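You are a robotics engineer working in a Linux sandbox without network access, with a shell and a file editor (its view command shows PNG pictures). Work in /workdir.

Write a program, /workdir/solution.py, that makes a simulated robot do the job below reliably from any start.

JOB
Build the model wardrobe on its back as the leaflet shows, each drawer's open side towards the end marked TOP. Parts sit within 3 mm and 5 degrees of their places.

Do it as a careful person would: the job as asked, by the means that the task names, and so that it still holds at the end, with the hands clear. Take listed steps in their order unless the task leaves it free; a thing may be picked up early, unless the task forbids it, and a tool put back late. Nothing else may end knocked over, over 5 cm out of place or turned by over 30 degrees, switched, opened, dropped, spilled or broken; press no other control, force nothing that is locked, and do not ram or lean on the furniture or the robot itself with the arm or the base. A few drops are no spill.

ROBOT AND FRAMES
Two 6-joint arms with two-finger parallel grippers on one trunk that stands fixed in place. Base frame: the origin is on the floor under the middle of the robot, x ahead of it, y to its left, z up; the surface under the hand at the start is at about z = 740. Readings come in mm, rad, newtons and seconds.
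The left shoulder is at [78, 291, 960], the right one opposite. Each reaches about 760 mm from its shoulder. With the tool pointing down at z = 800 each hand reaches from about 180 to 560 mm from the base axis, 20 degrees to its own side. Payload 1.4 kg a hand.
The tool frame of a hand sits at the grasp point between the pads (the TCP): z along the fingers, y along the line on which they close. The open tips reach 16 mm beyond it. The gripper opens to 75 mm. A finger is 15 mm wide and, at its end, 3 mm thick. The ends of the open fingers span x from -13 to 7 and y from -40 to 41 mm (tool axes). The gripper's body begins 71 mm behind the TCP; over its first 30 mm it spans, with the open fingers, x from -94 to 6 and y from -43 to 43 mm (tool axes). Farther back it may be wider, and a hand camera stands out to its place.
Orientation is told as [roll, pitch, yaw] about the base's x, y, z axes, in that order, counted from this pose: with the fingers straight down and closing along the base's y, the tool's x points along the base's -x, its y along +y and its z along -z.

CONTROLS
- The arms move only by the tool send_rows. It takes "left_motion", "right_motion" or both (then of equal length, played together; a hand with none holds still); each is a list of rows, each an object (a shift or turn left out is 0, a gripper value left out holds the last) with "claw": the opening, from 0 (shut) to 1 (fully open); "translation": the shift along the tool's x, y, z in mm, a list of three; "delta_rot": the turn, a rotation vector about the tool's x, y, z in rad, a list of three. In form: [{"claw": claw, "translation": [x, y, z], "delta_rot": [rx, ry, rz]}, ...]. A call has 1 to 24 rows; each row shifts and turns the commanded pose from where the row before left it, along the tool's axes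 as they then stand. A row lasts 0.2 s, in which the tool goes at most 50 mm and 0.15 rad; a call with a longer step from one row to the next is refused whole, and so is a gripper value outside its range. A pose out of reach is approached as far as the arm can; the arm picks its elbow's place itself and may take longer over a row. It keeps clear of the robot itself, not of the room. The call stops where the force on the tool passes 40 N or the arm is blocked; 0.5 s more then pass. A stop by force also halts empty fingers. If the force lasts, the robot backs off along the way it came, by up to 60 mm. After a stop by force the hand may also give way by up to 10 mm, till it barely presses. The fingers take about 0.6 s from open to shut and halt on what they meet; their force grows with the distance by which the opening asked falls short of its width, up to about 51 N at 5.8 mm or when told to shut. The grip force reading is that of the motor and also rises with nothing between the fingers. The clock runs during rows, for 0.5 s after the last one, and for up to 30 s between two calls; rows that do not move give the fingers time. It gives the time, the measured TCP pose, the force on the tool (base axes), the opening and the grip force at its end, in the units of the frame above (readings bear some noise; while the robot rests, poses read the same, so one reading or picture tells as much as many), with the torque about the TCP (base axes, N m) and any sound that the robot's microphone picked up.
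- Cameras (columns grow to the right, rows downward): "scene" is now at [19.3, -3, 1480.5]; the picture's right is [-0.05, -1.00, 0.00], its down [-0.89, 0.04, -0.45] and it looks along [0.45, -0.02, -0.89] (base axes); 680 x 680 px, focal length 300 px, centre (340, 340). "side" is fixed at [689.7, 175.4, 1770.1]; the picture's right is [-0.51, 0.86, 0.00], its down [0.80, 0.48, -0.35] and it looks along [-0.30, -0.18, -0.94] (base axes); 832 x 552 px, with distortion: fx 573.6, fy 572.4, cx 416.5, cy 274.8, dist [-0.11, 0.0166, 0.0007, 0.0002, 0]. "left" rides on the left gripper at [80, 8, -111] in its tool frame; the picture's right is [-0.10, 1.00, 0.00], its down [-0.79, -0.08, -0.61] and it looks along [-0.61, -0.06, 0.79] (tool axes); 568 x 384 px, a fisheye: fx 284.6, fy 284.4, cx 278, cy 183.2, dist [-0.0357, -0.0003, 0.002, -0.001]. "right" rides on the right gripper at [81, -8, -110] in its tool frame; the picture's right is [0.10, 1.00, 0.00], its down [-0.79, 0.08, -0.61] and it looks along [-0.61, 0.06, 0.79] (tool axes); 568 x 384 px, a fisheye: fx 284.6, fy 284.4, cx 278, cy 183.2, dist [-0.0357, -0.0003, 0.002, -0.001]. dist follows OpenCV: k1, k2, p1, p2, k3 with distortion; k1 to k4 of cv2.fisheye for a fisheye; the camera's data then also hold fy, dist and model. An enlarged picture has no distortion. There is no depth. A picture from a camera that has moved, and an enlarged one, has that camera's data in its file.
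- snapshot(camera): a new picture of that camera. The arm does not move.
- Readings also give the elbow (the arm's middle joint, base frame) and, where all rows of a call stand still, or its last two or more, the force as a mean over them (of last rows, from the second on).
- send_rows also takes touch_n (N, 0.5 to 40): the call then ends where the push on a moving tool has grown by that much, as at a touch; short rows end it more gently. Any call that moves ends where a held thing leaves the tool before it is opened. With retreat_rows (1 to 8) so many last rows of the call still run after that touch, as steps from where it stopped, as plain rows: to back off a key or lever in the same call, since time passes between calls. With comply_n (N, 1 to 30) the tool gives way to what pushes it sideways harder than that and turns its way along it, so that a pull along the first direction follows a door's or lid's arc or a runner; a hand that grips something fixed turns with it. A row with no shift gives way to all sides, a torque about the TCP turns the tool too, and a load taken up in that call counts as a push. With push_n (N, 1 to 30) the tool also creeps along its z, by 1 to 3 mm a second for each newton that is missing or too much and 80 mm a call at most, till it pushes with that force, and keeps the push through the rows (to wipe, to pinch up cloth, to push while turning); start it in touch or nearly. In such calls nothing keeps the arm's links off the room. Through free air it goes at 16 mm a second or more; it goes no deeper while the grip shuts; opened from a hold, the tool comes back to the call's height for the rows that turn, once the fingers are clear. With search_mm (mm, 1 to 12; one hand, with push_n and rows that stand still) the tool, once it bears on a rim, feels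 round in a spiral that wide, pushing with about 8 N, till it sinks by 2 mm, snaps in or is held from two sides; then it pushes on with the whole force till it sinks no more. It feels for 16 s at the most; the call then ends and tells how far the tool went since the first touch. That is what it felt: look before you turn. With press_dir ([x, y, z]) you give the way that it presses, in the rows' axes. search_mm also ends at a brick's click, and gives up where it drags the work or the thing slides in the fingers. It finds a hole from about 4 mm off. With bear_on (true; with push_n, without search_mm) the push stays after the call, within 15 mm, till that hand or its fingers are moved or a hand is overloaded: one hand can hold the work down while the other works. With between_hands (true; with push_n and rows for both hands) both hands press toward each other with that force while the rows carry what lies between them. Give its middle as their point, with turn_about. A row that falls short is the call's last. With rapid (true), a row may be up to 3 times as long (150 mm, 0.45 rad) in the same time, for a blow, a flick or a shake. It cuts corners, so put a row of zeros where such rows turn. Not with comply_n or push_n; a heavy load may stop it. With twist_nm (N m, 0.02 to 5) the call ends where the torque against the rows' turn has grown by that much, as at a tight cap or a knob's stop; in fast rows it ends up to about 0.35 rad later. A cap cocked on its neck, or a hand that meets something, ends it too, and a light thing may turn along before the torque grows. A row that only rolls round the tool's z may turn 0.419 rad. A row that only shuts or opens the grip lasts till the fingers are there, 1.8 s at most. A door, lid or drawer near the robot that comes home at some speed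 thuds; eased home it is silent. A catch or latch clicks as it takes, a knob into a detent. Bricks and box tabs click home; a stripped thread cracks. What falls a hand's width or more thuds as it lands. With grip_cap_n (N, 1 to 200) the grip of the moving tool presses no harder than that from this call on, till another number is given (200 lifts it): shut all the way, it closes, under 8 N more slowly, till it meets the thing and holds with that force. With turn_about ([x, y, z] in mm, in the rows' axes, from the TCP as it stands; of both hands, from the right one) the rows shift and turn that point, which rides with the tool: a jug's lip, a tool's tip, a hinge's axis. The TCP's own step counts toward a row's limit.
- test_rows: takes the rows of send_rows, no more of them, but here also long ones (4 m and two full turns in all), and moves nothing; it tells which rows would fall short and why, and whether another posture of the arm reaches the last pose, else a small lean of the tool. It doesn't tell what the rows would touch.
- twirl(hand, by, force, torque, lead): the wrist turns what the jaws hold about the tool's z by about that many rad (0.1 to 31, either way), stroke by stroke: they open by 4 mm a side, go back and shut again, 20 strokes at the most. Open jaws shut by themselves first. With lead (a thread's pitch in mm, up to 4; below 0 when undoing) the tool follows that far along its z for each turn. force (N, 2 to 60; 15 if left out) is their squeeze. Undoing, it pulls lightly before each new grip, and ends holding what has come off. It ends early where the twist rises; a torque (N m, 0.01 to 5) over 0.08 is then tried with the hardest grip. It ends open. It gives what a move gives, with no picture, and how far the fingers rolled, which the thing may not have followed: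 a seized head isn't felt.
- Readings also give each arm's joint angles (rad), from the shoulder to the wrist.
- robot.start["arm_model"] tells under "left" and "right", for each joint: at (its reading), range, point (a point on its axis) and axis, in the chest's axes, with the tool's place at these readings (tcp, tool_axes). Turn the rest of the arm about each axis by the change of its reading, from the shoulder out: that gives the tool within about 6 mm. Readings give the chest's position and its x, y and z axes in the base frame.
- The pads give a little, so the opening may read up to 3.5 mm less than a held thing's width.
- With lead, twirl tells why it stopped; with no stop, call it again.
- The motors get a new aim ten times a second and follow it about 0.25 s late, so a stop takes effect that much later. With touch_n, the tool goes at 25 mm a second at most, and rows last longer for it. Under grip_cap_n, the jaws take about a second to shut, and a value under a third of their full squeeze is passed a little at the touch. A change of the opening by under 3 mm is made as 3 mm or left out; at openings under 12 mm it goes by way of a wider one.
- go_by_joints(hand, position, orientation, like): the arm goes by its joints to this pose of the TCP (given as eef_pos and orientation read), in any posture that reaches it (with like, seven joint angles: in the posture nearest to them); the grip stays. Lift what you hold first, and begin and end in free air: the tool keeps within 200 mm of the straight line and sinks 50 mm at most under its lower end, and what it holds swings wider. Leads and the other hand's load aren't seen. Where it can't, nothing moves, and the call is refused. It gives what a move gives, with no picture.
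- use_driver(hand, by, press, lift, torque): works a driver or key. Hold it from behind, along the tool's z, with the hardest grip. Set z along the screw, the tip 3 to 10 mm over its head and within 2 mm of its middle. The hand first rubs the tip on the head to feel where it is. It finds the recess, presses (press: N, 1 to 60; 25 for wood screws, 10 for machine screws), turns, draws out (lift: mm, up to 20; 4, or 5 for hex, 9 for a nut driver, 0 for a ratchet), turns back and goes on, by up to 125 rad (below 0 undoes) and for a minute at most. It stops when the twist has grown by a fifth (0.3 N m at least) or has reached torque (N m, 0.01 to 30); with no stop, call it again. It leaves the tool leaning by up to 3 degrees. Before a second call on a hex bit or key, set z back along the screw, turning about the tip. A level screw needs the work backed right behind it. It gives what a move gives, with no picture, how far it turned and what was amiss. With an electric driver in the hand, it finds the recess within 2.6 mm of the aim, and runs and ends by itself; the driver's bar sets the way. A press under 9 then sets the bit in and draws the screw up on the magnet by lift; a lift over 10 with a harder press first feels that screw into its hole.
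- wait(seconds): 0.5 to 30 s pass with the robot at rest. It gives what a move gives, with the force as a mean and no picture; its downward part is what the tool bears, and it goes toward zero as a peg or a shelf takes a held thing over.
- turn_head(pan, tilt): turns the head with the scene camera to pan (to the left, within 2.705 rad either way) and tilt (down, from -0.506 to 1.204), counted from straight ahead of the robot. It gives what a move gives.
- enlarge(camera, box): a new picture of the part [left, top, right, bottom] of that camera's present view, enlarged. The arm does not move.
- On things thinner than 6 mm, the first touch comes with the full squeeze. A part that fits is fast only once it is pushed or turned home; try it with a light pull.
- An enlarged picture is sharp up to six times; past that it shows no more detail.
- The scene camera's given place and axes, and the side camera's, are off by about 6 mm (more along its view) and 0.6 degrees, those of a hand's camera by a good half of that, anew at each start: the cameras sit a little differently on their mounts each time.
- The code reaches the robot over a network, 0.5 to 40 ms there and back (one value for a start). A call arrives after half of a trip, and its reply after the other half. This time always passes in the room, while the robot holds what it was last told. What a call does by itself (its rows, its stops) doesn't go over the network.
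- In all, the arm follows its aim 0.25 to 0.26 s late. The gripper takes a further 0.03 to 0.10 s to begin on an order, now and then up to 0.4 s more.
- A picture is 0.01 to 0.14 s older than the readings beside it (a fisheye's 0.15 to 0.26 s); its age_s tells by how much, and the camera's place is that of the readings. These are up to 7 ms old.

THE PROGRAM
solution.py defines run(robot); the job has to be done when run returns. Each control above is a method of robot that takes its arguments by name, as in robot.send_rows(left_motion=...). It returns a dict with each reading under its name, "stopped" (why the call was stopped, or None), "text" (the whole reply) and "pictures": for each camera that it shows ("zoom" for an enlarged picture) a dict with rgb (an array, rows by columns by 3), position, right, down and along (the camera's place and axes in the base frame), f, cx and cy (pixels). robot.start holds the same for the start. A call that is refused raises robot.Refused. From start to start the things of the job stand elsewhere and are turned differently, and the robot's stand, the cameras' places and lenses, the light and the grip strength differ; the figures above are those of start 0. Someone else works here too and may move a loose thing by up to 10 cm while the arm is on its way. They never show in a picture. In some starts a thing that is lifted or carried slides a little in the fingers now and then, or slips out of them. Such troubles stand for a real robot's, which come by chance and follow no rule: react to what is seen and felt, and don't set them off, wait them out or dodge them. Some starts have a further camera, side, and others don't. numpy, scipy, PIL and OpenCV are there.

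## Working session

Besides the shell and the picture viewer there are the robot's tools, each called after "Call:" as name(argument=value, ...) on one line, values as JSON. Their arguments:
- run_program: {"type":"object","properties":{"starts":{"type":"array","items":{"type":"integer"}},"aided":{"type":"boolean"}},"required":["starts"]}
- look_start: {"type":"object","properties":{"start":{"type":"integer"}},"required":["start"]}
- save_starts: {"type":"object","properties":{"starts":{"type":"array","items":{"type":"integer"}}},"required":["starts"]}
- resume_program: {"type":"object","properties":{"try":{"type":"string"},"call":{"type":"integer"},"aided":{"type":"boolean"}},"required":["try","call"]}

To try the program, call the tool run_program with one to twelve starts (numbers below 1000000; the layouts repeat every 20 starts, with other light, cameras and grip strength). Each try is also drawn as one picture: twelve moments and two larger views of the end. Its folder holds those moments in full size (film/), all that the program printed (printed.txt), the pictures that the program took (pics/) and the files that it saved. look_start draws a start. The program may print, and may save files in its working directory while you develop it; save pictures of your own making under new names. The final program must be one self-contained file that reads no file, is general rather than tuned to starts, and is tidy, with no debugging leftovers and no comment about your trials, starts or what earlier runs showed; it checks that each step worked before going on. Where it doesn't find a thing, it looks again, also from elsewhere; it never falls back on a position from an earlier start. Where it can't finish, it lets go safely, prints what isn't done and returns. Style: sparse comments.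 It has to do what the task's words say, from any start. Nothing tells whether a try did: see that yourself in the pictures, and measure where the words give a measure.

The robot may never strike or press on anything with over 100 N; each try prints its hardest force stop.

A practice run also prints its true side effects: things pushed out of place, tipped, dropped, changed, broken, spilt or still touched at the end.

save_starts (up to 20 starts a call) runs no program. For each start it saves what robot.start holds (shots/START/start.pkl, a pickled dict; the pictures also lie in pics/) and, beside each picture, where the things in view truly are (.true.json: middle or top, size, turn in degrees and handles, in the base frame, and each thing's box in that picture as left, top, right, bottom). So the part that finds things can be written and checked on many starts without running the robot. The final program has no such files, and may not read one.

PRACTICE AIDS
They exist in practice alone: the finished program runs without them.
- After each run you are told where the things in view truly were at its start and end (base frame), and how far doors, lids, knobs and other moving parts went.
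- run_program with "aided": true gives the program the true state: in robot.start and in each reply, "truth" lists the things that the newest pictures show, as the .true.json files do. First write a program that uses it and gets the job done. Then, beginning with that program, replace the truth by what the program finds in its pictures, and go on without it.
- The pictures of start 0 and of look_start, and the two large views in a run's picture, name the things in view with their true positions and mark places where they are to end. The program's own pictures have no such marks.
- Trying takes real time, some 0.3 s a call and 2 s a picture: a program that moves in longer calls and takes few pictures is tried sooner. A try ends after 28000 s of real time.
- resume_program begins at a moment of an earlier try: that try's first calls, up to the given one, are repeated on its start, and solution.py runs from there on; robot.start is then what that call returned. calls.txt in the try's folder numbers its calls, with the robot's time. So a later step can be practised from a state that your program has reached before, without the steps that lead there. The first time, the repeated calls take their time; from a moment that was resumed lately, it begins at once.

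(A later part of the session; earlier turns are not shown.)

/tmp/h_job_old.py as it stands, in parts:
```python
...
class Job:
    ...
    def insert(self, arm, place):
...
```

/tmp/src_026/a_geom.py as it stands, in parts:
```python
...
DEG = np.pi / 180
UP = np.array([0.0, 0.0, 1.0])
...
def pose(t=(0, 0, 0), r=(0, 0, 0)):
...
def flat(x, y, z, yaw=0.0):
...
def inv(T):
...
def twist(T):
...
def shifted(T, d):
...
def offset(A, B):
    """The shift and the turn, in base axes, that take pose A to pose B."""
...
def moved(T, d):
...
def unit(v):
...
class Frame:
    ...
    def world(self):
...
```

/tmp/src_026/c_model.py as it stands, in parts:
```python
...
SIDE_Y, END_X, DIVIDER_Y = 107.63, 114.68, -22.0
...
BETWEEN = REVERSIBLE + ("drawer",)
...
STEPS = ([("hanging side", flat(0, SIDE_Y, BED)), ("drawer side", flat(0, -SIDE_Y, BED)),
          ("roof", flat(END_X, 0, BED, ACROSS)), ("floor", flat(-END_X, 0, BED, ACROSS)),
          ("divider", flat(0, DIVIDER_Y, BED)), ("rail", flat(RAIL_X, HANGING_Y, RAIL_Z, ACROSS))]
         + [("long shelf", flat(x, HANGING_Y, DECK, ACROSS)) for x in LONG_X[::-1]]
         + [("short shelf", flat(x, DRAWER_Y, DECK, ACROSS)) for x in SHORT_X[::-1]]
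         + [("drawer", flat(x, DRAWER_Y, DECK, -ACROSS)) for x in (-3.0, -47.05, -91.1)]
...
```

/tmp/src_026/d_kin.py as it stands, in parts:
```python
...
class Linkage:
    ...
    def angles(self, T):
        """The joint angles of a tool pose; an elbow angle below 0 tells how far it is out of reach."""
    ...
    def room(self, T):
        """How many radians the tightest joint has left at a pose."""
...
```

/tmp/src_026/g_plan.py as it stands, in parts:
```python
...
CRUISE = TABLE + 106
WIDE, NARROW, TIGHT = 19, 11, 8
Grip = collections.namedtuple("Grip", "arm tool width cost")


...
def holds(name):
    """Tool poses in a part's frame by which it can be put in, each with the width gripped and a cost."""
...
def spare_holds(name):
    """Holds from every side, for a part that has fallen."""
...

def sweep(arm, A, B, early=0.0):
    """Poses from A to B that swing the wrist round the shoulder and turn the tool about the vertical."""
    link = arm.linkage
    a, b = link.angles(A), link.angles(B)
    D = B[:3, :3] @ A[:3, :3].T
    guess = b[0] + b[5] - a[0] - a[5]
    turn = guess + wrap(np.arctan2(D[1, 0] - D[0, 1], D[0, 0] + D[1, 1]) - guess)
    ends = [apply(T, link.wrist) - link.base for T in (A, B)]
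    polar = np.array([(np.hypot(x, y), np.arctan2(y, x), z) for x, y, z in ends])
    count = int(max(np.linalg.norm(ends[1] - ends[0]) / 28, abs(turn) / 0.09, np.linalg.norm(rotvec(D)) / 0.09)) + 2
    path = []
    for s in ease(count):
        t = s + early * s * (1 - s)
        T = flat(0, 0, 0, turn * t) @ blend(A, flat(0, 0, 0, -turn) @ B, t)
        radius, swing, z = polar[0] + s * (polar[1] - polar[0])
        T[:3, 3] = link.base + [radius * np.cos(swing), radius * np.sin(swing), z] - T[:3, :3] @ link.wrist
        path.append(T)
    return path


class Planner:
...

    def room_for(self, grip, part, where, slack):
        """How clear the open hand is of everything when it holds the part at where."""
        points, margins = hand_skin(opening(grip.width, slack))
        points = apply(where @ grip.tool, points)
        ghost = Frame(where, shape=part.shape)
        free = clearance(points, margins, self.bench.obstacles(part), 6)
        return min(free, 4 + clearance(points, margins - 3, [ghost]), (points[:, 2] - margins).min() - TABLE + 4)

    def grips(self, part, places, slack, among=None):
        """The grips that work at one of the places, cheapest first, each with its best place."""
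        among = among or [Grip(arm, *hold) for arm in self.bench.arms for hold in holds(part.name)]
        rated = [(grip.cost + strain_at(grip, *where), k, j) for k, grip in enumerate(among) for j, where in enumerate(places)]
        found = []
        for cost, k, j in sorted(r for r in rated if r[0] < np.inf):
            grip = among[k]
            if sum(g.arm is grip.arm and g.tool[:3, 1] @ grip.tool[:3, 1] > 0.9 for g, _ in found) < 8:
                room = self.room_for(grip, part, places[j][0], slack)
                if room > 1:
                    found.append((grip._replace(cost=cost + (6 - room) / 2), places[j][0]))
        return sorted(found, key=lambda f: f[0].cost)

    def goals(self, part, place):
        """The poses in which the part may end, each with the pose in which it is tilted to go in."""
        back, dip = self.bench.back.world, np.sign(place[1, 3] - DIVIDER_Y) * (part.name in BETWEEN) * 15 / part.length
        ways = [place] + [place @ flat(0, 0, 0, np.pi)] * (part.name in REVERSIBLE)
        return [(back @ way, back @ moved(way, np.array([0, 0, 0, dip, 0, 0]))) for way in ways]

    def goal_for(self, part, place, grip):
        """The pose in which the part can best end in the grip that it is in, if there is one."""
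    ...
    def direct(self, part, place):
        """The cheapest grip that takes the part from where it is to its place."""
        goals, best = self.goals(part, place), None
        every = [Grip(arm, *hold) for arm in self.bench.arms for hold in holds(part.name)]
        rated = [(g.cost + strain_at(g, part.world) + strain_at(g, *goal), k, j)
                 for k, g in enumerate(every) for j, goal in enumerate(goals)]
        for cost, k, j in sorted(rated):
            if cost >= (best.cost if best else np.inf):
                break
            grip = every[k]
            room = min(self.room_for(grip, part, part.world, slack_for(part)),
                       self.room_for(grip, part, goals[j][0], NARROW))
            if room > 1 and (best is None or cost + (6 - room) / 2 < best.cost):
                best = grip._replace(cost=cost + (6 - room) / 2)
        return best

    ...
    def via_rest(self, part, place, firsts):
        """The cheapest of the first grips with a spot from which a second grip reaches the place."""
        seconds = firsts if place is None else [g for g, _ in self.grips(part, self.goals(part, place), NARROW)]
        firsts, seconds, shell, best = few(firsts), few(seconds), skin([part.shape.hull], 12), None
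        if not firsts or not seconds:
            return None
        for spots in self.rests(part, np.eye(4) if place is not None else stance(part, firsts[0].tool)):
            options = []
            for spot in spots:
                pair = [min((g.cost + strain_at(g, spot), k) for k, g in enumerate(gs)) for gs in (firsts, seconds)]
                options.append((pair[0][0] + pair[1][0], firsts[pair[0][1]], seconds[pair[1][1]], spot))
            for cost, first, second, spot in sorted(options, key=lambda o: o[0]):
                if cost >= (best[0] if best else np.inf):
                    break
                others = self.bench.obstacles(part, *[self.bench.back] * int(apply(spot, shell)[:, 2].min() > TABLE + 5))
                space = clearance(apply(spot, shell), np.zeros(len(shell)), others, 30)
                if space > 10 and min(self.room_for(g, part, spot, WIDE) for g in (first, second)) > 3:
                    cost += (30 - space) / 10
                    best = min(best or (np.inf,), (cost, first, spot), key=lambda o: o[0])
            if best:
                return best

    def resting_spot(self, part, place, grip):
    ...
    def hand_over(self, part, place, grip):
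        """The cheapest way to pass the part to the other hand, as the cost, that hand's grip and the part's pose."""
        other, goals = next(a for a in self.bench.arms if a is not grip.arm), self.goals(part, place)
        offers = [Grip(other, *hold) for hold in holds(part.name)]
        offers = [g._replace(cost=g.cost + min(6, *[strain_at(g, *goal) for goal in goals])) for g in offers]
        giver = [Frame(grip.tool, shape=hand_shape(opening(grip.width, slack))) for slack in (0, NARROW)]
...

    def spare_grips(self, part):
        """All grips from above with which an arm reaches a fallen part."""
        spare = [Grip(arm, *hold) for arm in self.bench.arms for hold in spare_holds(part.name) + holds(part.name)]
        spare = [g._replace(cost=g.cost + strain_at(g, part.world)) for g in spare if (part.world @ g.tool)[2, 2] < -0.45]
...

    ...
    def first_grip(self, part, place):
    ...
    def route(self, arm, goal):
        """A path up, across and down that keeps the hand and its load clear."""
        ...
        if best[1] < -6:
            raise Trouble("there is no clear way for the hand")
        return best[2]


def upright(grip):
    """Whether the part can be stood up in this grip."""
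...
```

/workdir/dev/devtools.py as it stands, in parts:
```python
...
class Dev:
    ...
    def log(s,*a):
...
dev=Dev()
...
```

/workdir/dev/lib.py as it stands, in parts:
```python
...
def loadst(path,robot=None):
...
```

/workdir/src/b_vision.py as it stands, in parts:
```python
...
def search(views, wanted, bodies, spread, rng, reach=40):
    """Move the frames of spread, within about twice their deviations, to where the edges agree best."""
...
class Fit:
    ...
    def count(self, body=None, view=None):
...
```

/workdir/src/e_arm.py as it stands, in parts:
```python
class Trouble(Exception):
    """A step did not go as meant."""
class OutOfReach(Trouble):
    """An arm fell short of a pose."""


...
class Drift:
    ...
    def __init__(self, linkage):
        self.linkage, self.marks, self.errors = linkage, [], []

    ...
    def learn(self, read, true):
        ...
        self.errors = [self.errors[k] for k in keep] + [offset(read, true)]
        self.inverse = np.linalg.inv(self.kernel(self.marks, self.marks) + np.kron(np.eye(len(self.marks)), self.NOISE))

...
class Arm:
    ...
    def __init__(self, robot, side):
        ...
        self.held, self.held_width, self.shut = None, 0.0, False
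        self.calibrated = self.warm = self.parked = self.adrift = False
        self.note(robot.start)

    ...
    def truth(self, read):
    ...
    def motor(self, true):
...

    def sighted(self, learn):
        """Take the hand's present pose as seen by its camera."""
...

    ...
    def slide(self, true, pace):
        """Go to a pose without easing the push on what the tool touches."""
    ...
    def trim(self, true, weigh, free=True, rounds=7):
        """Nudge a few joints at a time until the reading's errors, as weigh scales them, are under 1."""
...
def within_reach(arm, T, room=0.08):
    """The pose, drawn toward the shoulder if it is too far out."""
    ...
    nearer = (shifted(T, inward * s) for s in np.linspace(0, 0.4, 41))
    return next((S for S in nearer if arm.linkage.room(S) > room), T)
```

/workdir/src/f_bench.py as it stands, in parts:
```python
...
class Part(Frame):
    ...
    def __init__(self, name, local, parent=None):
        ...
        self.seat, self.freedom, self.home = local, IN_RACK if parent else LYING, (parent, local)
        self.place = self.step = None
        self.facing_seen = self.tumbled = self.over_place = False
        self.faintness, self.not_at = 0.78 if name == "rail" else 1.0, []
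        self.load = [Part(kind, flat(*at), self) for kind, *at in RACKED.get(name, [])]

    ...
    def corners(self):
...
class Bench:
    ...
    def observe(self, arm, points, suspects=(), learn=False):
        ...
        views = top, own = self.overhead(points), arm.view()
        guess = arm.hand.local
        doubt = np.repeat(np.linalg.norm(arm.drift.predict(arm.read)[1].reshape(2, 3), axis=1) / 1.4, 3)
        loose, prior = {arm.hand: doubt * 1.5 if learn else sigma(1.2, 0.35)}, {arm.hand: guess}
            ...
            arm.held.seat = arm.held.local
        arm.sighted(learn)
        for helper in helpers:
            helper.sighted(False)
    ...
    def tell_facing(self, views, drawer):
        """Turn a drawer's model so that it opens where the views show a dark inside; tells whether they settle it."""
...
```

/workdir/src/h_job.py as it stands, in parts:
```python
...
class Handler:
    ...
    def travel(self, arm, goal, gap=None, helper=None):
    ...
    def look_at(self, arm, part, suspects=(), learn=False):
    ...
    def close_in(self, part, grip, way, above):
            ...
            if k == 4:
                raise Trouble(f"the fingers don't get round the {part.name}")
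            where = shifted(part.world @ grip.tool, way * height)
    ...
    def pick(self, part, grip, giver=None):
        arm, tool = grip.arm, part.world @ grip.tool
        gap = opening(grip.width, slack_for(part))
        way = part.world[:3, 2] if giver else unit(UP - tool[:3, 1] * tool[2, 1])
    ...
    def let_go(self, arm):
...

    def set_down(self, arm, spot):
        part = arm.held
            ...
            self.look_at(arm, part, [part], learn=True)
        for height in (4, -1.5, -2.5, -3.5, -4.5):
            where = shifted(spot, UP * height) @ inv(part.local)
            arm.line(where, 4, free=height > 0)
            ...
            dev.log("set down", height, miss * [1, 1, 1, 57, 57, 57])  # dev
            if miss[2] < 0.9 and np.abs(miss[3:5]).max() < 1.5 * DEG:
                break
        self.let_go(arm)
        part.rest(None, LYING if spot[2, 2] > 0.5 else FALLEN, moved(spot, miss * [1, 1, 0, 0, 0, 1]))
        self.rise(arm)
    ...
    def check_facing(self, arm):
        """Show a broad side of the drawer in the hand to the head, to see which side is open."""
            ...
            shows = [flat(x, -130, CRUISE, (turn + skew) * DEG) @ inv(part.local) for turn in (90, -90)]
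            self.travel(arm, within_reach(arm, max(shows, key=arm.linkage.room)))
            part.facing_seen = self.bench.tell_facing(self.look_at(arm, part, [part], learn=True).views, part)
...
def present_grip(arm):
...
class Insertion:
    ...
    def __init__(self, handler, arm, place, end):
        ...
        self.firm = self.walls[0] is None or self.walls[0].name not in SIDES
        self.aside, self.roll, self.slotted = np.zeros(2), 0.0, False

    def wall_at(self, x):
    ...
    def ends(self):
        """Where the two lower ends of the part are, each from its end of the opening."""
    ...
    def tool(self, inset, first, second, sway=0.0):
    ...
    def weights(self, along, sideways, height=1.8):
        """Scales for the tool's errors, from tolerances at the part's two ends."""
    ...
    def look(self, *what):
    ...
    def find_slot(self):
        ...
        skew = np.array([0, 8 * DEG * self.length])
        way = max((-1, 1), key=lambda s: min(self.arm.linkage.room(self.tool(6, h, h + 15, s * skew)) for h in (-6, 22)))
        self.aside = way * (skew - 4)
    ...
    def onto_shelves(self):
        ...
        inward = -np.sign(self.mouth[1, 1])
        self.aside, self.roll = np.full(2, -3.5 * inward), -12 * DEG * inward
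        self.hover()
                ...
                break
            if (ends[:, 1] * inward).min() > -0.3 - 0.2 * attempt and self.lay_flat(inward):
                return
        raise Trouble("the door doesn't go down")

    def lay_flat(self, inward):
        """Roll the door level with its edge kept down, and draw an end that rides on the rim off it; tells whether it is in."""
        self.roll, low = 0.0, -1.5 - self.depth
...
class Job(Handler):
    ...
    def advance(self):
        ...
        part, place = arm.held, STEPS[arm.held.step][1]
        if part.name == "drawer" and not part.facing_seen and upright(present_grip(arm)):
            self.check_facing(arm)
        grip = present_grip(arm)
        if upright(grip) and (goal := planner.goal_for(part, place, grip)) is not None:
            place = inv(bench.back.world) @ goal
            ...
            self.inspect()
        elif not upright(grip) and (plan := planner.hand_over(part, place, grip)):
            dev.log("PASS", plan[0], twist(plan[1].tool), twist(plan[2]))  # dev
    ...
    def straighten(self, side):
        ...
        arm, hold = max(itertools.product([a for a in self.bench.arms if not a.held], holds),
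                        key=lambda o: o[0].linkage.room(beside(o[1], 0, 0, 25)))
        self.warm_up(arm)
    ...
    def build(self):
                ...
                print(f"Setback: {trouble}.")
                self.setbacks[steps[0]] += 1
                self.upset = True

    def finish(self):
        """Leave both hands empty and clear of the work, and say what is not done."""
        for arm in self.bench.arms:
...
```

View /tmp/a.png

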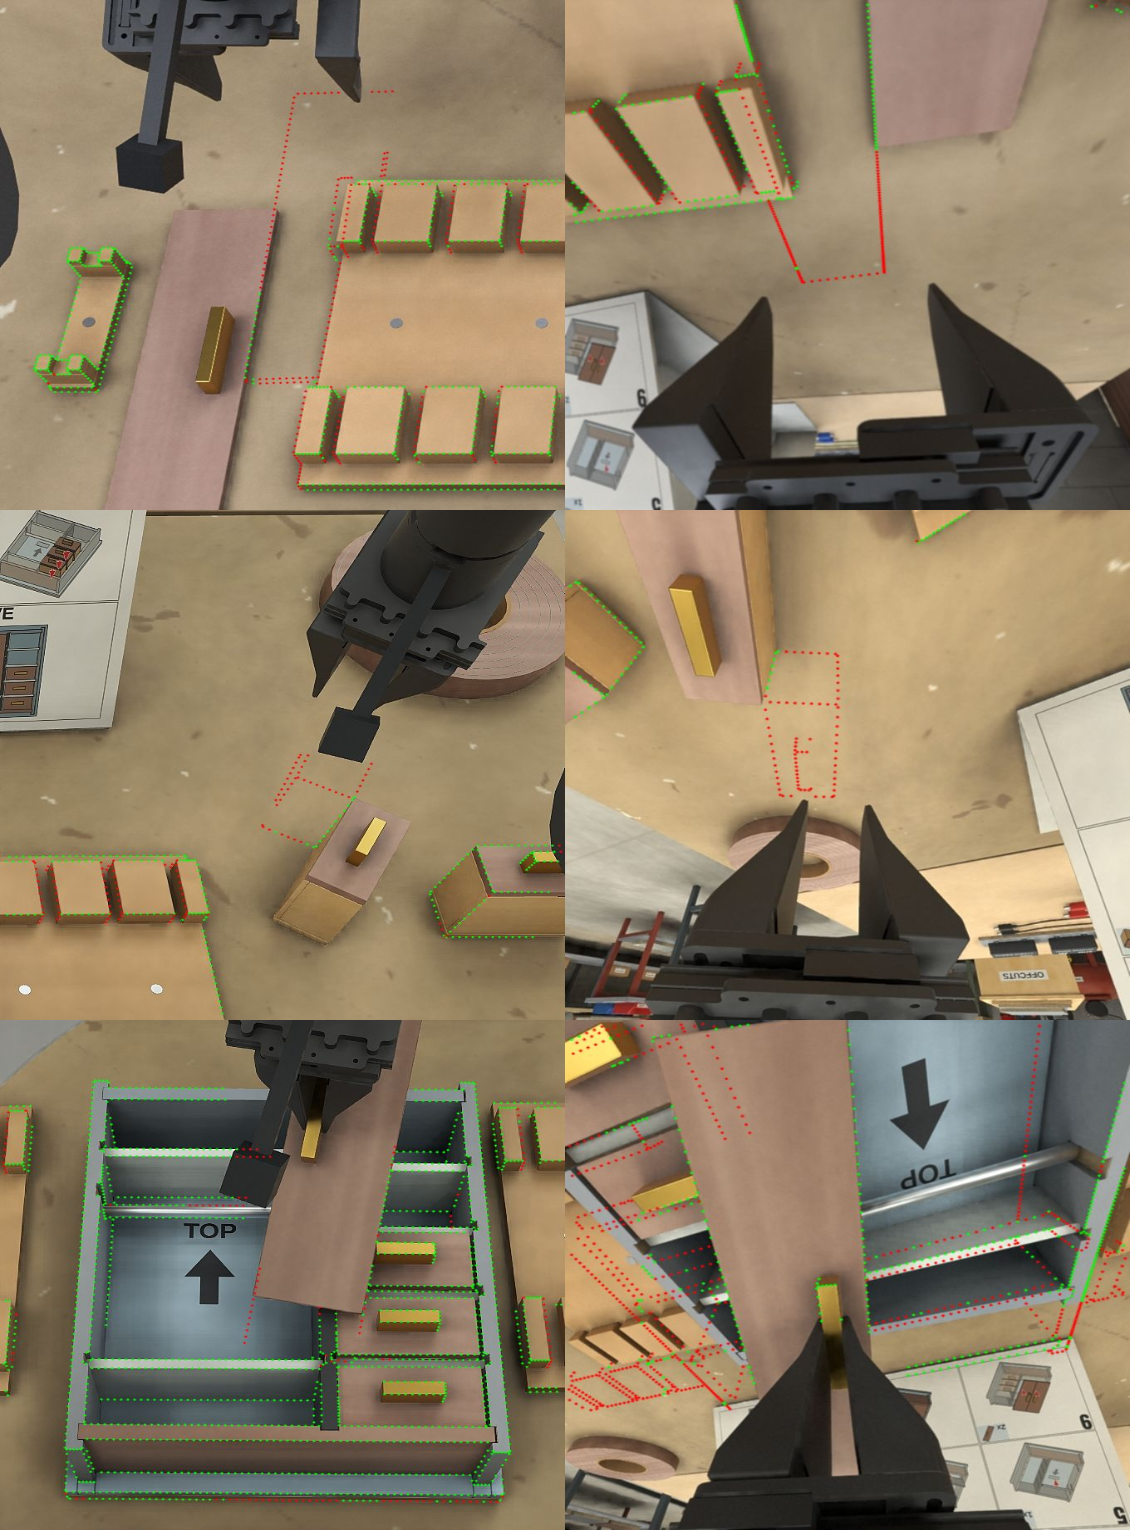

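```bash
cd /workdir && cat > /tmp/t1.py <<'E'
import sys; sys.path.insert(0,'/workdir/dev')
from lib import *
for r in ['028_start48','028_start50','028_start51','028_start54','027_start41','027_start45','027_start47','027_start89']:
    ck=sorted(glob.glob(f'/workdir/runs/{r}/ck*.pkl'))[-2]
    job=loadst(ck)
    for arm in job.bench.arms:
        L=arm.linkage; d=arm.drift; E=np.array(d.errors); Q=np.array([m[0] for m in d.marks])
        true=[moved(L.tool(q),e) for q,e in zip(Q,E)]
        Qt=np.array([L.angles(T) for T in true])
        m=E.mean(0); Qm=np.array([L.angles(moved(T,-m)) for T in true])
        dq=np.median(Q-Qt,0)
        print(r,arm.side,len(Q),'raw',np.abs(Q-Qt).max(0)[1:5],'meanoff',np.abs(Q-Qm).max(0)[1:5],'jointoff',np.abs(Q-Qt-dq).max(0)[1:5],'m',(m*[1,1,1,57,57,57]).round(1))
T=true[0]
for f,n in((lambda:L.room(T),'room'),(lambda:arm.truth(T),'truth'),(lambda:arm.motor(T),'motor'),(lambda:moved(T,m),'moved'),(lambda:shifted(T,m[:3]),'shifted')):
    t=time.time()
    for _ in range(200): f()
    print(n,(time.time()-t)/200*1e3,'ms')
print(L.limits)
E
OMP_NUM_THREADS=1 timeout 200 python3 /tmp/t1.py; sed -n 18,88p src/a_geom.py
```

```text
028_start48 left 17 raw [0.08 0.14 0.12 0.05] meanoff [0.03 0.05 0.04 0.04] jointoff [0.05 0.09 0.05 0.01] m [ -1.9 -12.4   2.    0.4  -3.8  -0.9]
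028_start48 right 39 raw [0.07 0.13 0.16 0.08] meanoff [0.04 0.12 0.32 0.09] jointoff [0.06 0.11 0.2  0.03] m [ -1.8 -13.3  -2.3   2.    2.4  -3.6]
028_start50 left 19 raw [0.11 0.18 0.14 0.02] meanoff [0.02 0.02 0.03 0.03] jointoff [0.04 0.1  0.05 0.01] m [ 0.7  0.   2.3 -1.1 -3.6  3.9]
028_start50 right 35 raw [0.06 0.11 0.06 0.07] meanoff [0.04 0.05 0.09 0.07] jointoff [0.03 0.05 0.04 0.04] m [ 8.   4.4 -0.1 -2.7 -0.5  2.3]
028_start51 left 21 raw [0.21 0.4  0.26 0.05] meanoff [0.03 0.08 0.06 0.06] jointoff [0.11 0.25 0.14 0.02] m [-11.9  -1.    1.7   0.2  -4.8   1.9]
028_start51 right 29 raw [0.02 0.03 0.05 0.05] meanoff [0.03 0.04 0.05 0.04] jointoff [0.02 0.04 0.02 0.01] m [-6.3  2.2 -0.2 -2.2  1.2 -1.1]
028_start54 left 21 raw [0.23 0.44 0.29 0.07] meanoff [0.08 0.16 0.1  0.04] jointoff [0.11 0.24 0.13 0.02] m [-13.2   0.4   1.6  -4.4  -2.9   1.1]
028_start54 right 40 raw [0.06 0.11 0.12 0.03] meanoff [0.04 0.07 0.07 0.06] jointoff [0.03 0.07 0.06 0.02] m [-1.5  1.6 -2.  -0.5  2.4  2. ]
027_start41 left 16 raw [0.01 0.02 0.02 0.02] meanoff [0.01 0.02 0.02 0.02] jointoff [0.01 0.03 0.02 0.02] m [0.4 3.7 0.2 0.4 0.1 2.9]
027_start41 right 29 raw [0.08 0.15 0.08 0.02] meanoff [0.02 0.02 0.02 0.02] jointoff [0.05 0.11 0.05 0.02] m [-1.2  3.1  1.2  0.6 -1.7  0.2]
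027_start45 left 17 raw [0.09 0.16 0.09 0.03] meanoff [0.01 0.02 0.03 0.02] jointoff [0.04 0.07 0.04 0.01] m [12.2  6.1  0.3  2.   0.3 -3.5]
027_start45 right 42 raw [0.07 0.12 0.07 0.04] meanoff [0.02 0.05 0.05 0.03] jointoff [0.03 0.07 0.05 0.03] m [10.2  2.6  0.1 -0.9 -0.3  0.5]
027_start47 left 21 raw [0.04 0.07 0.04 0.02] meanoff [0.01 0.01 0.03 0.03] jointoff [0.04 0.05 0.02 0.03] m [-2.2 -5.8  0.1  0.9  0.4 -2.2]
027_start47 right 37 raw [0.04 0.07 0.07 0.02] meanoff [0.06 0.12 0.16 0.07] jointoff [0.06 0.09 0.06 0.02] m [ -6.5 -12.   -0.7   0.5   1.1  -7.1]
027_start89 left 21 raw [0.08 0.13 0.09 0.01] meanoff [0.01 0.02 0.02 0.03] jointoff [0.03 0.07 0.04 0.01] m [ 6.9  9.  -1.7  0.8  1.7  2.6]
027_start89 right 39 raw [0.05 0.1  0.07 0.03] meanoff [0.02 0.04 0.04 0.02] jointoff [0.03 0.05 0.04 0.02] m [ 7.5  2.1  1.  -0.9 -0.   0.4]
room 0.037490129470825195 ms
truth 0.9942626953125 ms
motor 3.007936477661133 ms
moved 0.016667842864990234 ms
shifted 0.0012731552124023438 ms
[[-2.58  3.02]
 [-3.11  0.49]
 [ 0.    2.81]
 [-2.87  0.21]
 [-1.54  1.54]
 [-2.06  2.06]]
def pose(t=(0, 0, 0), r=(0, 0, 0)):
    T = np.eye(4)
    T[:3, :3] = cv2.Rodrigues(np.array(r, float))[0]
    T[:3, 3] = t
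    return T


def flat(x, y, z, yaw=0.0):
    return pose((x, y, z), (0, 0, yaw))


def inv(T):
    S = np.eye(4)
    S[:3, :3] = T[:3, :3].T
    S[:3, 3] = -T[:3, :3].T @ T[:3, 3]
    return S


def apply(T, P):
    return np.asarray(P, float) @ T[:3, :3].T + T[:3, 3]


def rotvec(R):
    return Rotation.from_matrix(R[:3, :3]).as_rotvec()


def twist(T):
    return np.r_[T[:3, 3], rotvec(T)]


def heading(T):
    return np.arctan2(T[1, 0], T[0, 0])


def wrap(a):
    return (a + np.pi) % (2 * np.pi) - np.pi


def shifted(T, d):
    S = T.copy()
    S[:3, 3] += d
    return S


def offset(A, B):
    """The shift and the turn, in base axes, that take pose A to pose B."""
    return np.r_[B[:3, 3] - A[:3, 3], rotvec(B[:3, :3] @ A[:3, :3].T)]


def moved(T, d):
    S = pose(T[:3, 3] + d[:3], d[3:])
    S[:3, :3] = S[:3, :3] @ T[:3, :3]
    return S


def blend(A, B, s):
    T = A @ pose(r=rotvec(inv(A) @ B) * s)
    T[:3, 3] = A[:3, 3] + s * (B[:3, 3] - A[:3, 3])
    return T


def unit(v):
    return v / np.linalg.norm(v)


def sigma(t, r):
    """Six standard deviations from millimetres and degrees."""
    return np.r_[np.broadcast_to(t, 3), np.broadcast_to(r, 3) * DEG].astype(float)


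# ---------------------------------------------------------------- shapes
```

```bash
cd /workdir && rm -rf /tmp/src_028 && cp -r src /tmp/src_028 && python3 - <<'E'
import re
def sub(f,a,b,n=1):
    s=open(f).read(); assert s.count(a)>=1,(f,a); assert n==0 or s.count(a)==n,(f,a,s.count(a)); open(f,'w').write(s.replace(a,b))
A,B,P,J='src/e_arm.py','src/f_bench.py','src/g_plan.py','src/h_job.py'
# motor-side room
sub(A,"self.linkage, self.marks, self.errors = linkage, [], []","self.linkage, self.marks, self.errors, self.usual = linkage, [], [], np.zeros(6)")
sub(A,"""        self.inverse = np.linalg.inv(""","""        self.usual = np.median(self.errors, axis=0)
        self.inverse = np.linalg.inv(""")
sub(A,"""    def sighted(self, learn):""","""    def room(self, true):
        return self.linkage.room(moved(true, -self.drift.usual))

    def sighted(self, learn):""")
sub(A,"if arm.linkage.room(S) > room","if arm.room(S) > room")
sub(A,"self.calibrated = self.warm = self.parked = self.adrift = False","self.calibrated = self.warm = self.parked = self.adrift = self.located = False")
sub(A,'''    """An arm fell short of a pose."""''','''    """An arm can't take a pose that its grip calls for."""''')
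sub(P,"arm.linkage.room(","arm.room(",0)
sub(J,"max(shows, key=arm.linkage.room)","max(shows, key=arm.room)")
sub(J,"self.arm.linkage.room(","self.arm.room(")
sub(J,"o[0].linkage.room(","o[0].room(")
# doors are rolled on their way in
sub(P,"""        back, dip = self.bench.back.world, np.sign(place[1, 3] - DIVIDER_Y) * (part.name in BETWEEN) * 15 / part.length
""","""        back, dip = self.bench.back.world, np.sign(place[1, 3] - DIVIDER_Y) * (part.name in BETWEEN) * 15 / part.length
        dip = DOOR_DIP if part.name == "door" else dip
""")
sub(P,"WIDE, NARROW, TIGHT = 19, 11, 8\n","WIDE, NARROW, TIGHT = 19, 11, 8\nDOOR_DIP = 12 * DEG\n")
sub(J,"""        self.aside, self.roll, self.slotted = np.zeros(2), 0.0, False
""","""        self.aside, self.slotted = np.zeros(2), False
        self.roll = DOOR_DIP * np.sign(self.mouth[1, 1]) * (part.name == "door")
""")
sub(J,"self.aside, self.roll = np.full(2, -3.5 * inward), -12 * DEG * inward","self.aside = np.full(2, -3.5 * inward)")
sub(J,"""            if (ends[:, 1] * inward).min() > -0.3 - 0.2 * attempt and self.lay_flat(inward):
                return
""","""            if (ends[:, 1] * inward).min() > -0.3 - 0.2 * attempt and self.lay_flat(inward):
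                if np.linalg.norm(self.ends()[:, :2].mean(0)) > 1.6:
                    self.arm.trim(self.tool(0, -self.depth, -self.depth, 0.7 * inward), self.weights(0.9, (0.8, 0.8), 2), free=False)
                    self.look("door eased")  # dev
                return
""")
# hand located or not
sub(B,"""        guess = arm.hand.local
""","""        guess, arm.located = arm.hand.local, False
""")
sub(B,"""        arm.sighted(learn)
""","""        # Where the hand camera shows little but the load, nothing tells its distance from the head.
        arm.located = not arm.held or found - fit.count(arm.held, own)[0] > 40
        ray = unit(guess[:3, 3] - self.eye.world[:3, 3]) * (not arm.located)
        arm.hand.local = shifted(arm.hand.local, ray * (ray @ (guess - arm.hand.local)[:3, 3]))
        arm.sighted(learn and arm.located)
""")
sub(J,"""        for height in (4, -1.5, -2.5, -3.5, -4.5):
            where""","""        for height in (4 if arm.located else 12, -1.5, -2.5, -3.5, -4.5):
            where""")
sub(J,"""            if miss[2] < 0.9 and np.abs(miss[3:5]).max() < 1.5 * DEG:
                break
        self.let_go(arm)
""","""            if not arm.located or miss[2] < 0.9 and np.abs(miss[3:5]).max() < 1.5 * DEG:
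                break
        if not arm.located:
            self.feel_down(arm)
        self.let_go(arm)
""")
sub(J,"""    def set_down(self, arm, spot):""",'''    def feel_down(self, arm):
        """Lower the load until the hand stops following."""
        where = arm.hand.local
        for _ in range(10):
            before, where = arm.hand.local, shifted(where, -4 * UP)
            arm.slide(where, 2)
            dev.log("feel", offset(where, arm.hand.local) * [1, 1, 1, 57, 57, 57], (before - arm.hand.local)[2, 3], arm.held.corners()[:, 2].min(), arm.force)  # dev
            if (before - arm.hand.local)[2, 3] < 2 and (arm.hand.local - where)[2, 3] > 5:
                return

    def set_down(self, arm, spot):''')
# grips that ran out of reach
sub(B,"self.faintness, self.not_at = 0.78 if name == \"rail\" else 1.0, []","self.faintness, self.not_at, self.poor_grips = 0.78 if name == \"rail\" else 1.0, [], []")
sub(B,"self.place = self.step = None","self.place = self.step = self.grip = None")
sub(P,'''def sweep(arm, A, B, early=0.0):''','''def faults(part, grip):
    """How often a grip like this one has run out of reach."""
    return sum(g.arm is grip.arm and g.tool[:3, 0] @ grip.tool[:3, 0] > 0.95 for g in part.poor_grips)


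def sweep(arm, A, B, early=0.0):''')
sub(P,'''    def room_for(self, grip, part, where, slack):''','''    def offers(self, part, spare=()):
        grips = [Grip(arm, *hold) for arm in self.bench.arms for hold in [*spare, *holds(part.name)]]
        return [g._replace(cost=g.cost + 3 * faults(part, g)) for g in grips]

    def room_for(self, grip, part, where, slack):''')
sub(P,"def grips(self, part, places, slack, among=None):","def grips(self, part, places, slack):")
sub(P,"among = among or [Grip(arm, *hold) for arm in self.bench.arms for hold in holds(part.name)]","among = self.offers(part)")
sub(P,"every = [Grip(arm, *hold) for arm in self.bench.arms for hold in holds(part.name)]","every = self.offers(part)")
sub(P,"offers = [Grip(other, *hold) for hold in holds(part.name)]","offers = [g for g in self.offers(part) if g.arm is other]")
sub(P,"spare = [Grip(arm, *hold) for arm in self.bench.arms for hold in spare_holds(part.name) + holds(part.name)]","spare = self.offers(part, spare_holds(part.name))")
sub(P,'raise Trouble("there is no clear way for the hand")','raise OutOfReach("there is no clear way for the hand")')
sub(J,'''raise Trouble(f"the fingers don't get round the {part.name}")''','''raise OutOfReach(f"the fingers don't get round the {part.name}")''')
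sub(J,"""        arm, tool = grip.arm, part.world @ grip.tool
        gap =""","""        arm, tool, part.grip = grip.arm, part.world @ grip.tool, grip
        gap =""")
sub(J,"""                self.setbacks[steps[0]] += 1
                self.upset = True
""","""                self.setbacks[steps[0]] += 1
                if isinstance(trouble, OutOfReach) and not self.upset and self.target and self.target.grip:
                    self.target.poor_grips.append(self.target.grip)
                self.upset = True
""")
sub(J,"""            self.travel(arm, within_reach(arm, max(shows, key=arm.room)))
            part.facing_seen = self.bench.tell_facing(self.look_at(arm, part, [part], learn=True).views, part)
            if part.facing_seen:
                return
        raise Trouble("the drawer's open side doesn't show")
""","""            show = within_reach(arm, max(shows, key=arm.room))
            if not part.facing_seen and arm.room(show) > 0:
                self.travel(arm, show)
                part.facing_seen = self.bench.tell_facing(self.look_at(arm, part, [part], learn=True).views, part)
        if not part.facing_seen:
            raise OutOfReach("the drawer's open side doesn't show")
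""")
sub(J,"""        if part.name == "drawer" and not part.facing_seen and upright(present_grip(arm)):
            self.check_facing(arm)
        grip = present_grip(arm)
        if upright(grip) and (goal""","""        usable = upright(present_grip(arm)) and faults(part, part.grip) < 2 + part.regrips
        if usable and part.name == "drawer" and not part.facing_seen:
            self.check_facing(arm)
        grip = present_grip(arm)
        if usable and (goal""")
E
grep -n "linkage.room" src/*.py; python3 dev/names.py
```

```text
src/e_arm.py:138:        return self.linkage.room(moved(true, -self.drift.usual))
src/e_arm.py:148:        if any(self.linkage.room(T) < -0.6 for T in poses):
src/e_arm.py:210:        if self.linkage.room(target) < -0.2:
unused local corners in carve
unused local i in carve
unused local level in template
unused local lying in spot
unused local tool in jacobian
unused local lead in line
unused local first in follow
unused local last in follow
unused local ys in tiles
unused local top in has_handle
unused local y in has_handle
unused local length in holds
unused local width in holds
unused local tip in holds
unused local back in goals
unused local dip in goals
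unused local back in rests
unused local yaws in rests
unused local goals in hand_over
unused local x in check_facing
unused local skew in check_facing
unused local levers in weights
unused local done in open_steps
unused local place in fetch
unused local json in run
unused globals ['DRAWER_Y']
unknown attrs []
unused methods ['__getattr__', 'beside', 'call', 'late', 'lookup', 'persistent_id', 'persistent_load', 'point']
unread attrs ['cut', 'job', 'last', 'n']
```

```bash
cd /workdir && python3 - <<'E'
def sub(f,a,b,n=1):
    s=open(f).read(); assert s.count(a)>=1,(f,a); assert n==0 or s.count(a)==n,(f,a,s.count(a)); open(f,'w').write(s.replace(a,b))
A,B,P,J='src/e_arm.py','src/f_bench.py','src/g_plan.py','src/h_job.py'
sub(J,"""        usable = upright(present_grip(arm)) and faults(part, part.grip) < 2 + part.regrips
        if usable and part.name == "drawer" and not part.facing_seen:
            self.check_facing(arm)
        grip = present_grip(arm)
        if usable and (goal""","""        usable = sum(g is part.grip for g in part.poor_grips) < 2
        if usable and part.name == "drawer" and not part.facing_seen and upright(present_grip(arm)):
            self.check_facing(arm)
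        grip = present_grip(arm)
        if usable and upright(grip) and (goal""")
sub(J,"elif not upright(grip) and (plan","elif usable and not upright(grip) and (plan")
sub(P,"""                options.append((pair[0][0] + pair[1][0], firsts""","""                whim = self.bench.rng.random() * len(part.poor_grips)
                options.append((pair[0][0] + pair[1][0] + whim, firsts""")
E
cat >> dev/lib.py <<'E'
def upgrade(job):
    b=job.bench
    for a in b.arms:
        a.drift.usual=np.median(a.drift.errors,axis=0) if a.drift.errors else np.zeros(6); a.__dict__.setdefault('located',False)
    for p in b.parts+b.missing:
        for q in [p]+p.load: q.__dict__.setdefault('poor_grips',[]); q.__dict__.setdefault('grip',None); q.__dict__.setdefault('not_at',[])
    return job
E
ls runs/028_start48/ck1*.pkl | tr '\n' ' '; grep -E "PLAN|set down|CHECK" runs/028_start48/log.txt | awk '$1>1000' | cut -c1-170 | head -20
cat > /tmp/t2.py <<'E'
import sys; sys.path.insert(0,'/workdir/dev')
from lib import *
job=upgrade(loadst('/workdir/runs/028_start48/ck1163.pkl'))
b=job.bench; arm=next(a for a in b.arms if a.held); part=arm.held; g=present_grip(arm)
print(arm.side,g.tool.round(2),upright(g),part.facing_seen,'room now',arm.room(arm.hand.local),arm.linkage.angles(arm.read))
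for x,skew in ((360,0),(400,25),(400,-25)):
    shows=[flat(x,-130,CRUISE,(t+skew)*DEG)@inv(part.local) for t in (90,-90)]
    show=within_reach(arm,max(shows,key=arm.room)); print(x,skew,[round(arm.room(s),2) for s in shows],arm.room(show),arm.linkage.angles(show))
    try: p=job.planner.route(arm,show); print('  route',min(arm.room(T) for T in p))
    except Trouble as e: print(e)
place=STEPS[part.step][1]
print(job.planner.goal_for(part,place,g))
spot=job.planner.resting_spot(part,place,g); print(twist(spot))
p=job.planner.route(arm,shifted(spot,UP*25)@inv(part.local)); print(np.round([arm.room(T) for T in p],2))
E
OMP_NUM_THREADS=1 timeout 300 python3 /tmp/t2.py
```

```text
runs/028_start48/ck1065.pkl runs/028_start48/ck1098.pkl runs/028_start48/ck1105.pkl runs/028_start48/ck1126.pkl runs/028_start48/ck1151.pkl runs/028_start48/ck1159.pkl runs/028_start48/ck1163.pkl runs/028_start48/ck1171.pkl runs/028_start48/ck1175.pkl runs/028_start48/ck1183.pkl runs/028_start48/ck1187.pkl runs/028_start48/ck1195.pkl runs/028_start48/ck1199.pkl runs/028_start48/ck1207.pkl runs/028_start48/ck1211.pkl runs/028_start48/ck1219.pkl 1065 1600 165 CHECKPOINT [14  0]
1065 1601 167 PLAN drawer right 27.74 [-0.   -8.29 74.76] [ 0.    0.87 -0.5 ] [-1.  0.  0.]
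1092 1645 171 set down 4 [-3.2   3.25  6.01  2.41  1.17 -1.52]
1095 1648 171 set down -1.5 [-1.87  4.59 -1.5   1.17  0.36 -0.79]
1098 1652 171 CHECKPOINT [14  0]
1098 1652 171 PLAN drawer right 1.43 [ 2.55 -0.   77.67] [-0.17  0.   -0.98] [-0. -1.  0.]
1105 1661 171 CHECKPOINT [14  1]
1126 1702 184 CHECKPOINT [14  0]
1126 1703 186 PLAN drawer right 23.08 [ 0.    6.25 74.43] [-0.   -0.77 -0.64] [-1.  0.  0.]
1151 1735 192 CHECKPOINT [14  1]
1159 1753 193 CHECKPOINT [14  0]
1163 1770 199 CHECKPOINT [14  1]
1171 1787 200 CHECKPOINT [14  0]
1175 1806 206 CHECKPOINT [14  1]
1183 1821 207 CHECKPOINT [14  0]
1187 1839 213 CHECKPOINT [14  1]
1195 1855 214 CHECKPOINT [14  0]
1199 1873 219 CHECKPOINT [14  1]
1207 1890 221 CHECKPOINT [14  0]
1211 1907 226 CHECKPOINT [14  1]
right [[-0.01 -1.    0.    0.36]
 [-0.65  0.   -0.76  6.51]
 [ 0.76 -0.01 -0.65 75.51]
 [ 0.    0.    0.    1.  ]] True False room now -0.06386240127505394 [ 1.04 -1.51  2.15 -1.   -0.83  2.03]
360 0 [np.float64(-0.5), np.float64(-0.87)] -0.5001686967537542 [ 0.89 -1.7   2.43 -1.37 -0.63  2.46]
  route -0.5001686967537542
400 25 [np.float64(-1.05), np.float64(-1.1)] -1.0487738110067593 [ 0.48 -1.71  2.49 -1.65 -0.03  3.1 ]
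  route -1.0487738110067593
400 -25 [np.float64(0.03), np.float64(-0.81)] 0.08044458825025647 [ 0.92 -1.39  2.04 -0.9  -0.84  1.89]
  route -0.06386240127505394
None
[ 295.   -470.    740.      0.      0.      2.09]
[-0.06 -0.06 -0.06 -0.06 -0.06 -0.02  0.02  0.07  0.12  0.18  0.24  0.31  0.38  0.46  0.54  0.49  0.43  0.37  0.31  0.25  0.2   0.15  0.1   0.06  0.02 -0.02 -0.05 -0.08 -0.11 -0.13 -0.15 -0.17 -0.18
 -0.2  -0.21 -0.22 -0.22 -0.23 -0.23 -0.23 -0.23 -0.23 -0.22 -0.22 -0.21 -0.2  -0.19 -0.17 -0.16 -0.14 -0.12 -0.1  -0.08 -0.06 -0.03 -0.01  0.02  0.05  0.08  0.11  0.14  0.17  0.2   0.24  0.27  0.3
  0.33  0.35  0.41  0.5   0.54  0.51  0.49  0.46  0.44  0.43]
```

```bash
cd /workdir && cat > /tmp/t3.py <<'E'
import sys,re; sys.path.insert(0,'/workdir/dev')
from lib import *
for r in sys.argv[1:]:
    L=open(f'/workdir/runs/{r}/log.txt').read()
    for step,name in((12,'drawer'),(15,'door'),(16,'door')):
        m=re.search(r'^ *(\d+) .*CHECKPOINT \[%d  0\]'%step,L,re.M)
        if not m: continue
        job=upgrade(loadst(f'/workdir/runs/{r}/ck{int(m[1]):04d}.pkl')); b=job.bench
        keep=[a.drift.usual for a in b.arms]
        for p in [p for p in b.parts if p.name==name and p.place is None]:
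            out=[]
            for bias in (None,(-14,0,0,0,-4*DEG,0),(-10,10,0,0,0,0)):
                for a,k in zip(b.arms,keep): a.drift.usual=k if bias is None else np.array(bias,float)
                g=job.planner.first_grip(p,STEPS[step][1])
                out.append('None' if g is None else '%s %.0f lean %.0f'%(g.arm.side[0],g.cost,np.degrees(np.arccos(-g.tool[2,2]))))
            print(r,step,name,p.world[:2,3].round(),' | '.join(out),flush=True)
E
(OMP_NUM_THREADS=1 timeout 550 python3 /tmp/t3.py 028_start48 028_start51 028_start54 028_start50 027_start41 027_start45 027_start47 027_start89 > /tmp/o1.txt 2>&1 &
OMP_NUM_THREADS=1 timeout 550 python3 /tmp/t3.py 026_start20 026_start23 026_start24 024_start18 024_start19 024_start22 > /tmp/o2.txt 2>&1; wait); cat /tmp/o1.txt /tmp/o2.txt
```

```text
028_start48 12 drawer [ 545. -437.] r 8 lean 10 | r 15 lean 30 | r 11 lean 20
028_start48 12 drawer [ 412. -464.] r 1 lean 10 | r 2 lean 20 | r 1 lean 10
028_start48 12 drawer [ 726. -343.] r 28 lean 60 | None | r 30 lean 60
028_start51 12 drawer [ 568. -381.] r 4 lean 20 | r 5 lean 30 | r 5 lean 30
028_start51 12 drawer [ 307. -455.] r 1 lean 10 | r 2 lean 20 | r 1 lean 10
028_start51 12 drawer [ 469. -508.] r 5 lean 10 | r 5 lean 20 | r 5 lean 20
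028_start51 15 door [208. 236.] l 5 lean 20 | l 5 lean 20 | l 10 lean 10
028_start51 15 door [439. 350.] l 9 lean 10 | l 9 lean 0 | l 9 lean 0
028_start51 16 door [439. 350.] l 2 lean 10 | l 2 lean 10 | l 2 lean 10
028_start54 12 drawer [ 280. -285.] r 2 lean 0 | r 7 lean 10 | r 3 lean 0
028_start54 12 drawer [ 474. -498.] r 1 lean 10 | r 2 lean 20 | r 2 lean 20
028_start54 12 drawer [ 662. -406.] r 16 lean 50 | r 18 lean 50 | r 16 lean 50
028_start54 15 door [434. 353.] l 8 lean 0 | l 9 lean 10 | l 8 lean 0
028_start54 15 door [249. 255.] l 4 lean 20 | l 3 lean 20 | l 4 lean 10
028_start54 16 door [433. 352.] l 3 lean 10 | l 2 lean 10 | l 2 lean 10
028_start50 12 drawer [ 289. -395.] r 1 lean 10 | r 3 lean 20 | r 1 lean 10
028_start50 12 drawer [ 516. -383.] r 2 lean 20 | r 2 lean 20 | r 2 lean 20
028_start50 12 drawer [ 701. -378.] r 27 lean 60 | None | r 30 lean 60
028_start50 15 door [509. 346.] l 2 lean 10 | l 12 lean 10 | l 11 lean 10
028_start50 15 door [276. 239.] l 2 lean 10 | l 2 lean 20 | l 2 lean 10
028_start50 16 door [517. 314.] l 10 lean 20 | l 14 lean 40 | l 9 lean 20
027_start41 12 drawer [ 620. -510.] r 18 lean 60 | r 20 lean 60 | r 18 lean 60
027_start41 12 drawer [ 295. -496.] r 2 lean 10 | r 2 lean 20 | r 1 lean 10
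027_start41 12 drawer [ 328. -389.] r 5 lean 10 | r 6 lean 20 | r 4 lean 10
027_start41 15 door [253. 302.] l 3 lean 10 | l 3 lean 20 | l 4 lean 10
027_start41 15 door [440. 359.] l 10 lean 0 | l 11 lean 0 | l 10 lean 0
027_start41 16 door [440. 359.] l 2 lean 10 | l 3 lean 10 | l 2 lean 10
027_start45 12 drawer [ 656. -447.] r 13 lean 50 | r 18 lean 60 | r 13 lean 50
027_start45 12 drawer [ 351. -532.] r 1 lean 10 | r 2 lean 20 | r 1 lean 10
027_start45 12 drawer [ 536. -530.] r 9 lean 40 | r 16 lean 30 | r 13 lean 30
027_start45 15 door [279. 274.] l 3 lean 10 | l 2 lean 20 | l 3 lean 10
027_start45 15 door [465. 359.] l 8 lean 0 | l 11 lean 10 | l 9 lean 0
027_start45 16 door [464. 359.] l 2 lean 10 | l 3 lean 10 | l 2 lean 10
027_start47 12 drawer [ 377. -375.] r 3 lean 10 | r 8 lean 10 | r 4 lean 10
027_start47 12 drawer [ 488. -533.] r 10 lean 30 | r 13 lean 20 | r 11 lean 20
027_start47 12 drawer [ 622. -327.] r 11 lean 40 | r 14 lean 40 | r 11 lean 40
027_start47 15 door [207. 262.] l 10 lean 10 | l 10 lean 10 | l 10 lean 10
027_start47 15 door [460. 327.] l 7 lean 0 | l 9 lean 10 | l 8 lean 0
027_start47 16 door [207. 261.] l 11 lean 20 | l 6 lean 20 | r 7 lean 30
027_start89 12 drawer [ 280. -356.] r 2 lean 10 | r 3 lean 10 | r 2 lean 10
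027_start89 12 drawer [ 500. -399.] r 5 lean 0 | r 10 lean 10 | r 6 lean 0
027_start89 12 drawer [ 636. -307.] r 17 lean 40 | r 21 lean 40 | r 18 lean 40
027_start89 15 door [605. 339.] l 11 lean 20 | l 14 lean 30 | l 13 lean 30
027_start89 15 door [274. 262.] l 2 lean 0 | l 1 lean 10 | l 1 lean 10
027_start89 16 door [605. 339.] l 4 lean 20 | l 6 lean 30 | l 6 lean 30
026_start20 12 drawer [ 605. -301.] r 5 lean 30 | r 10 lean 40 | r 8 lean 40
026_start20 12 drawer [ 365. -440.] r 1 lean 10 | r 2 lean 20 | r 1 lean 10
026_start20 12 drawer [ 531. -401.] r 2 lean 20 | r 4 lean 20 | r 2 lean 20
026_start20 15 door [418. 347.] l 6 lean 0 | l 8 lean 0 | l 8 lean 0
026_start20 15 door [217. 289.] l 12 lean 20 | l 5 lean 20 | l 12 lean 10
026_start20 16 door [218. 289.] r 9 lean 40 | l 5 lean 10 | r 9 lean 40
026_start23 12 drawer [ 274. -274.] r 2 lean 0 | r 4 lean 10 | r 2 lean 0
026_start23 12 drawer [ 497. -405.] r 2 lean 10 | r 7 lean 20 | r 3 lean 20
026_start23 12 drawer [ 346. -474.] r 4 lean 10 | r 5 lean 10 | r 4 lean 10
026_start23 15 door [271. 242.] l 3 lean 10 | l 3 lean 20 | l 3 lean 20
026_start23 15 door [452. 345.] l 10 lean 0 | l 12 lean 0 | l 10 lean 0
026_start23 16 door [453. 345.] l 2 lean 10 | l 3 lean 10 | l 2 lean 10
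026_start24 12 drawer [ 438. -535.] r 5 lean 0 | r 10 lean 10 | r 5 lean 0
026_start24 12 drawer [ 326. -354.] r 4 lean 10 | r 5 lean 10 | r 4 lean 10
026_start24 12 drawer [ 547. -389.] r 2 lean 20 | r 5 lean 30 | r 2 lean 20
026_start24 15 door [259. 249.] l 4 lean 10 | l 3 lean 20 | l 4 lean 20
026_start24 15 door [486. 357.] l 11 lean 0 | l 12 lean 10 | l 11 lean 0
026_start24 16 door [486. 356.] l 2 lean 10 | l 3 lean 10 | l 2 lean 10
024_start18 12 drawer [ 285. -378.] r 1 lean 10 | r 3 lean 10 | r 1 lean 10
024_start18 12 drawer [ 607. -436.] r 8 lean 40 | r 9 lean 40 | r 8 lean 40
024_start18 12 drawer [ 424. -432.] r 1 lean 10 | r 2 lean 20 | r 1 lean 10
024_start18 15 door [266. 277.] l 3 lean 20 | l 2 lean 20 | l 3 lean 20
024_start18 15 door [456. 329.] l 2 lean 20 | l 2 lean 20 | l 2 lean 20
024_start18 16 door [266. 276.] l 3 lean 10 | l 3 lean 10 | l 3 lean 10
024_start19 12 drawer [ 392. -356.] r 8 lean 0 | r 8 lean 10 | r 6 lean 0
024_start19 12 drawer [ 511. -502.] r 2 lean 20 | r 5 lean 30 | r 2 lean 20
024_start19 12 drawer [ 273. -436.] r 3 lean 0 | r 4 lean 10 | r 3 lean 0
024_start19 15 door [256. 224.] l 3 lean 10 | l 3 lean 20 | l 3 lean 10
024_start19 15 door [513. 343.] l 7 lean 10 | l 8 lean 10 | l 8 lean 10
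024_start19 16 door [513. 343.] l 2 lean 10 | l 3 lean 10 | l 2 lean 10
024_start22 12 drawer [ 305. -486.] r 2 lean 10 | r 2 lean 20 | r 1 lean 10
024_start22 12 drawer [ 432. -386.] r 2 lean 10 | r 2 lean 20 | r 1 lean 10
024_start22 12 drawer [ 389. -479.] r 2 lean 10 | r 2 lean 20 | r 1 lean 10
024_start22 15 door [221. 237.] l 9 lean 10 | l 5 lean 20 | l 5 lean 10
024_start22 15 door [498. 324.] l 8 lean 10 | l 8 lean 10 | l 8 lean 10
024_start22 16 door [498. 324.] l 2 lean 10 | l 3 lean 10 | l 2 lean 10
```

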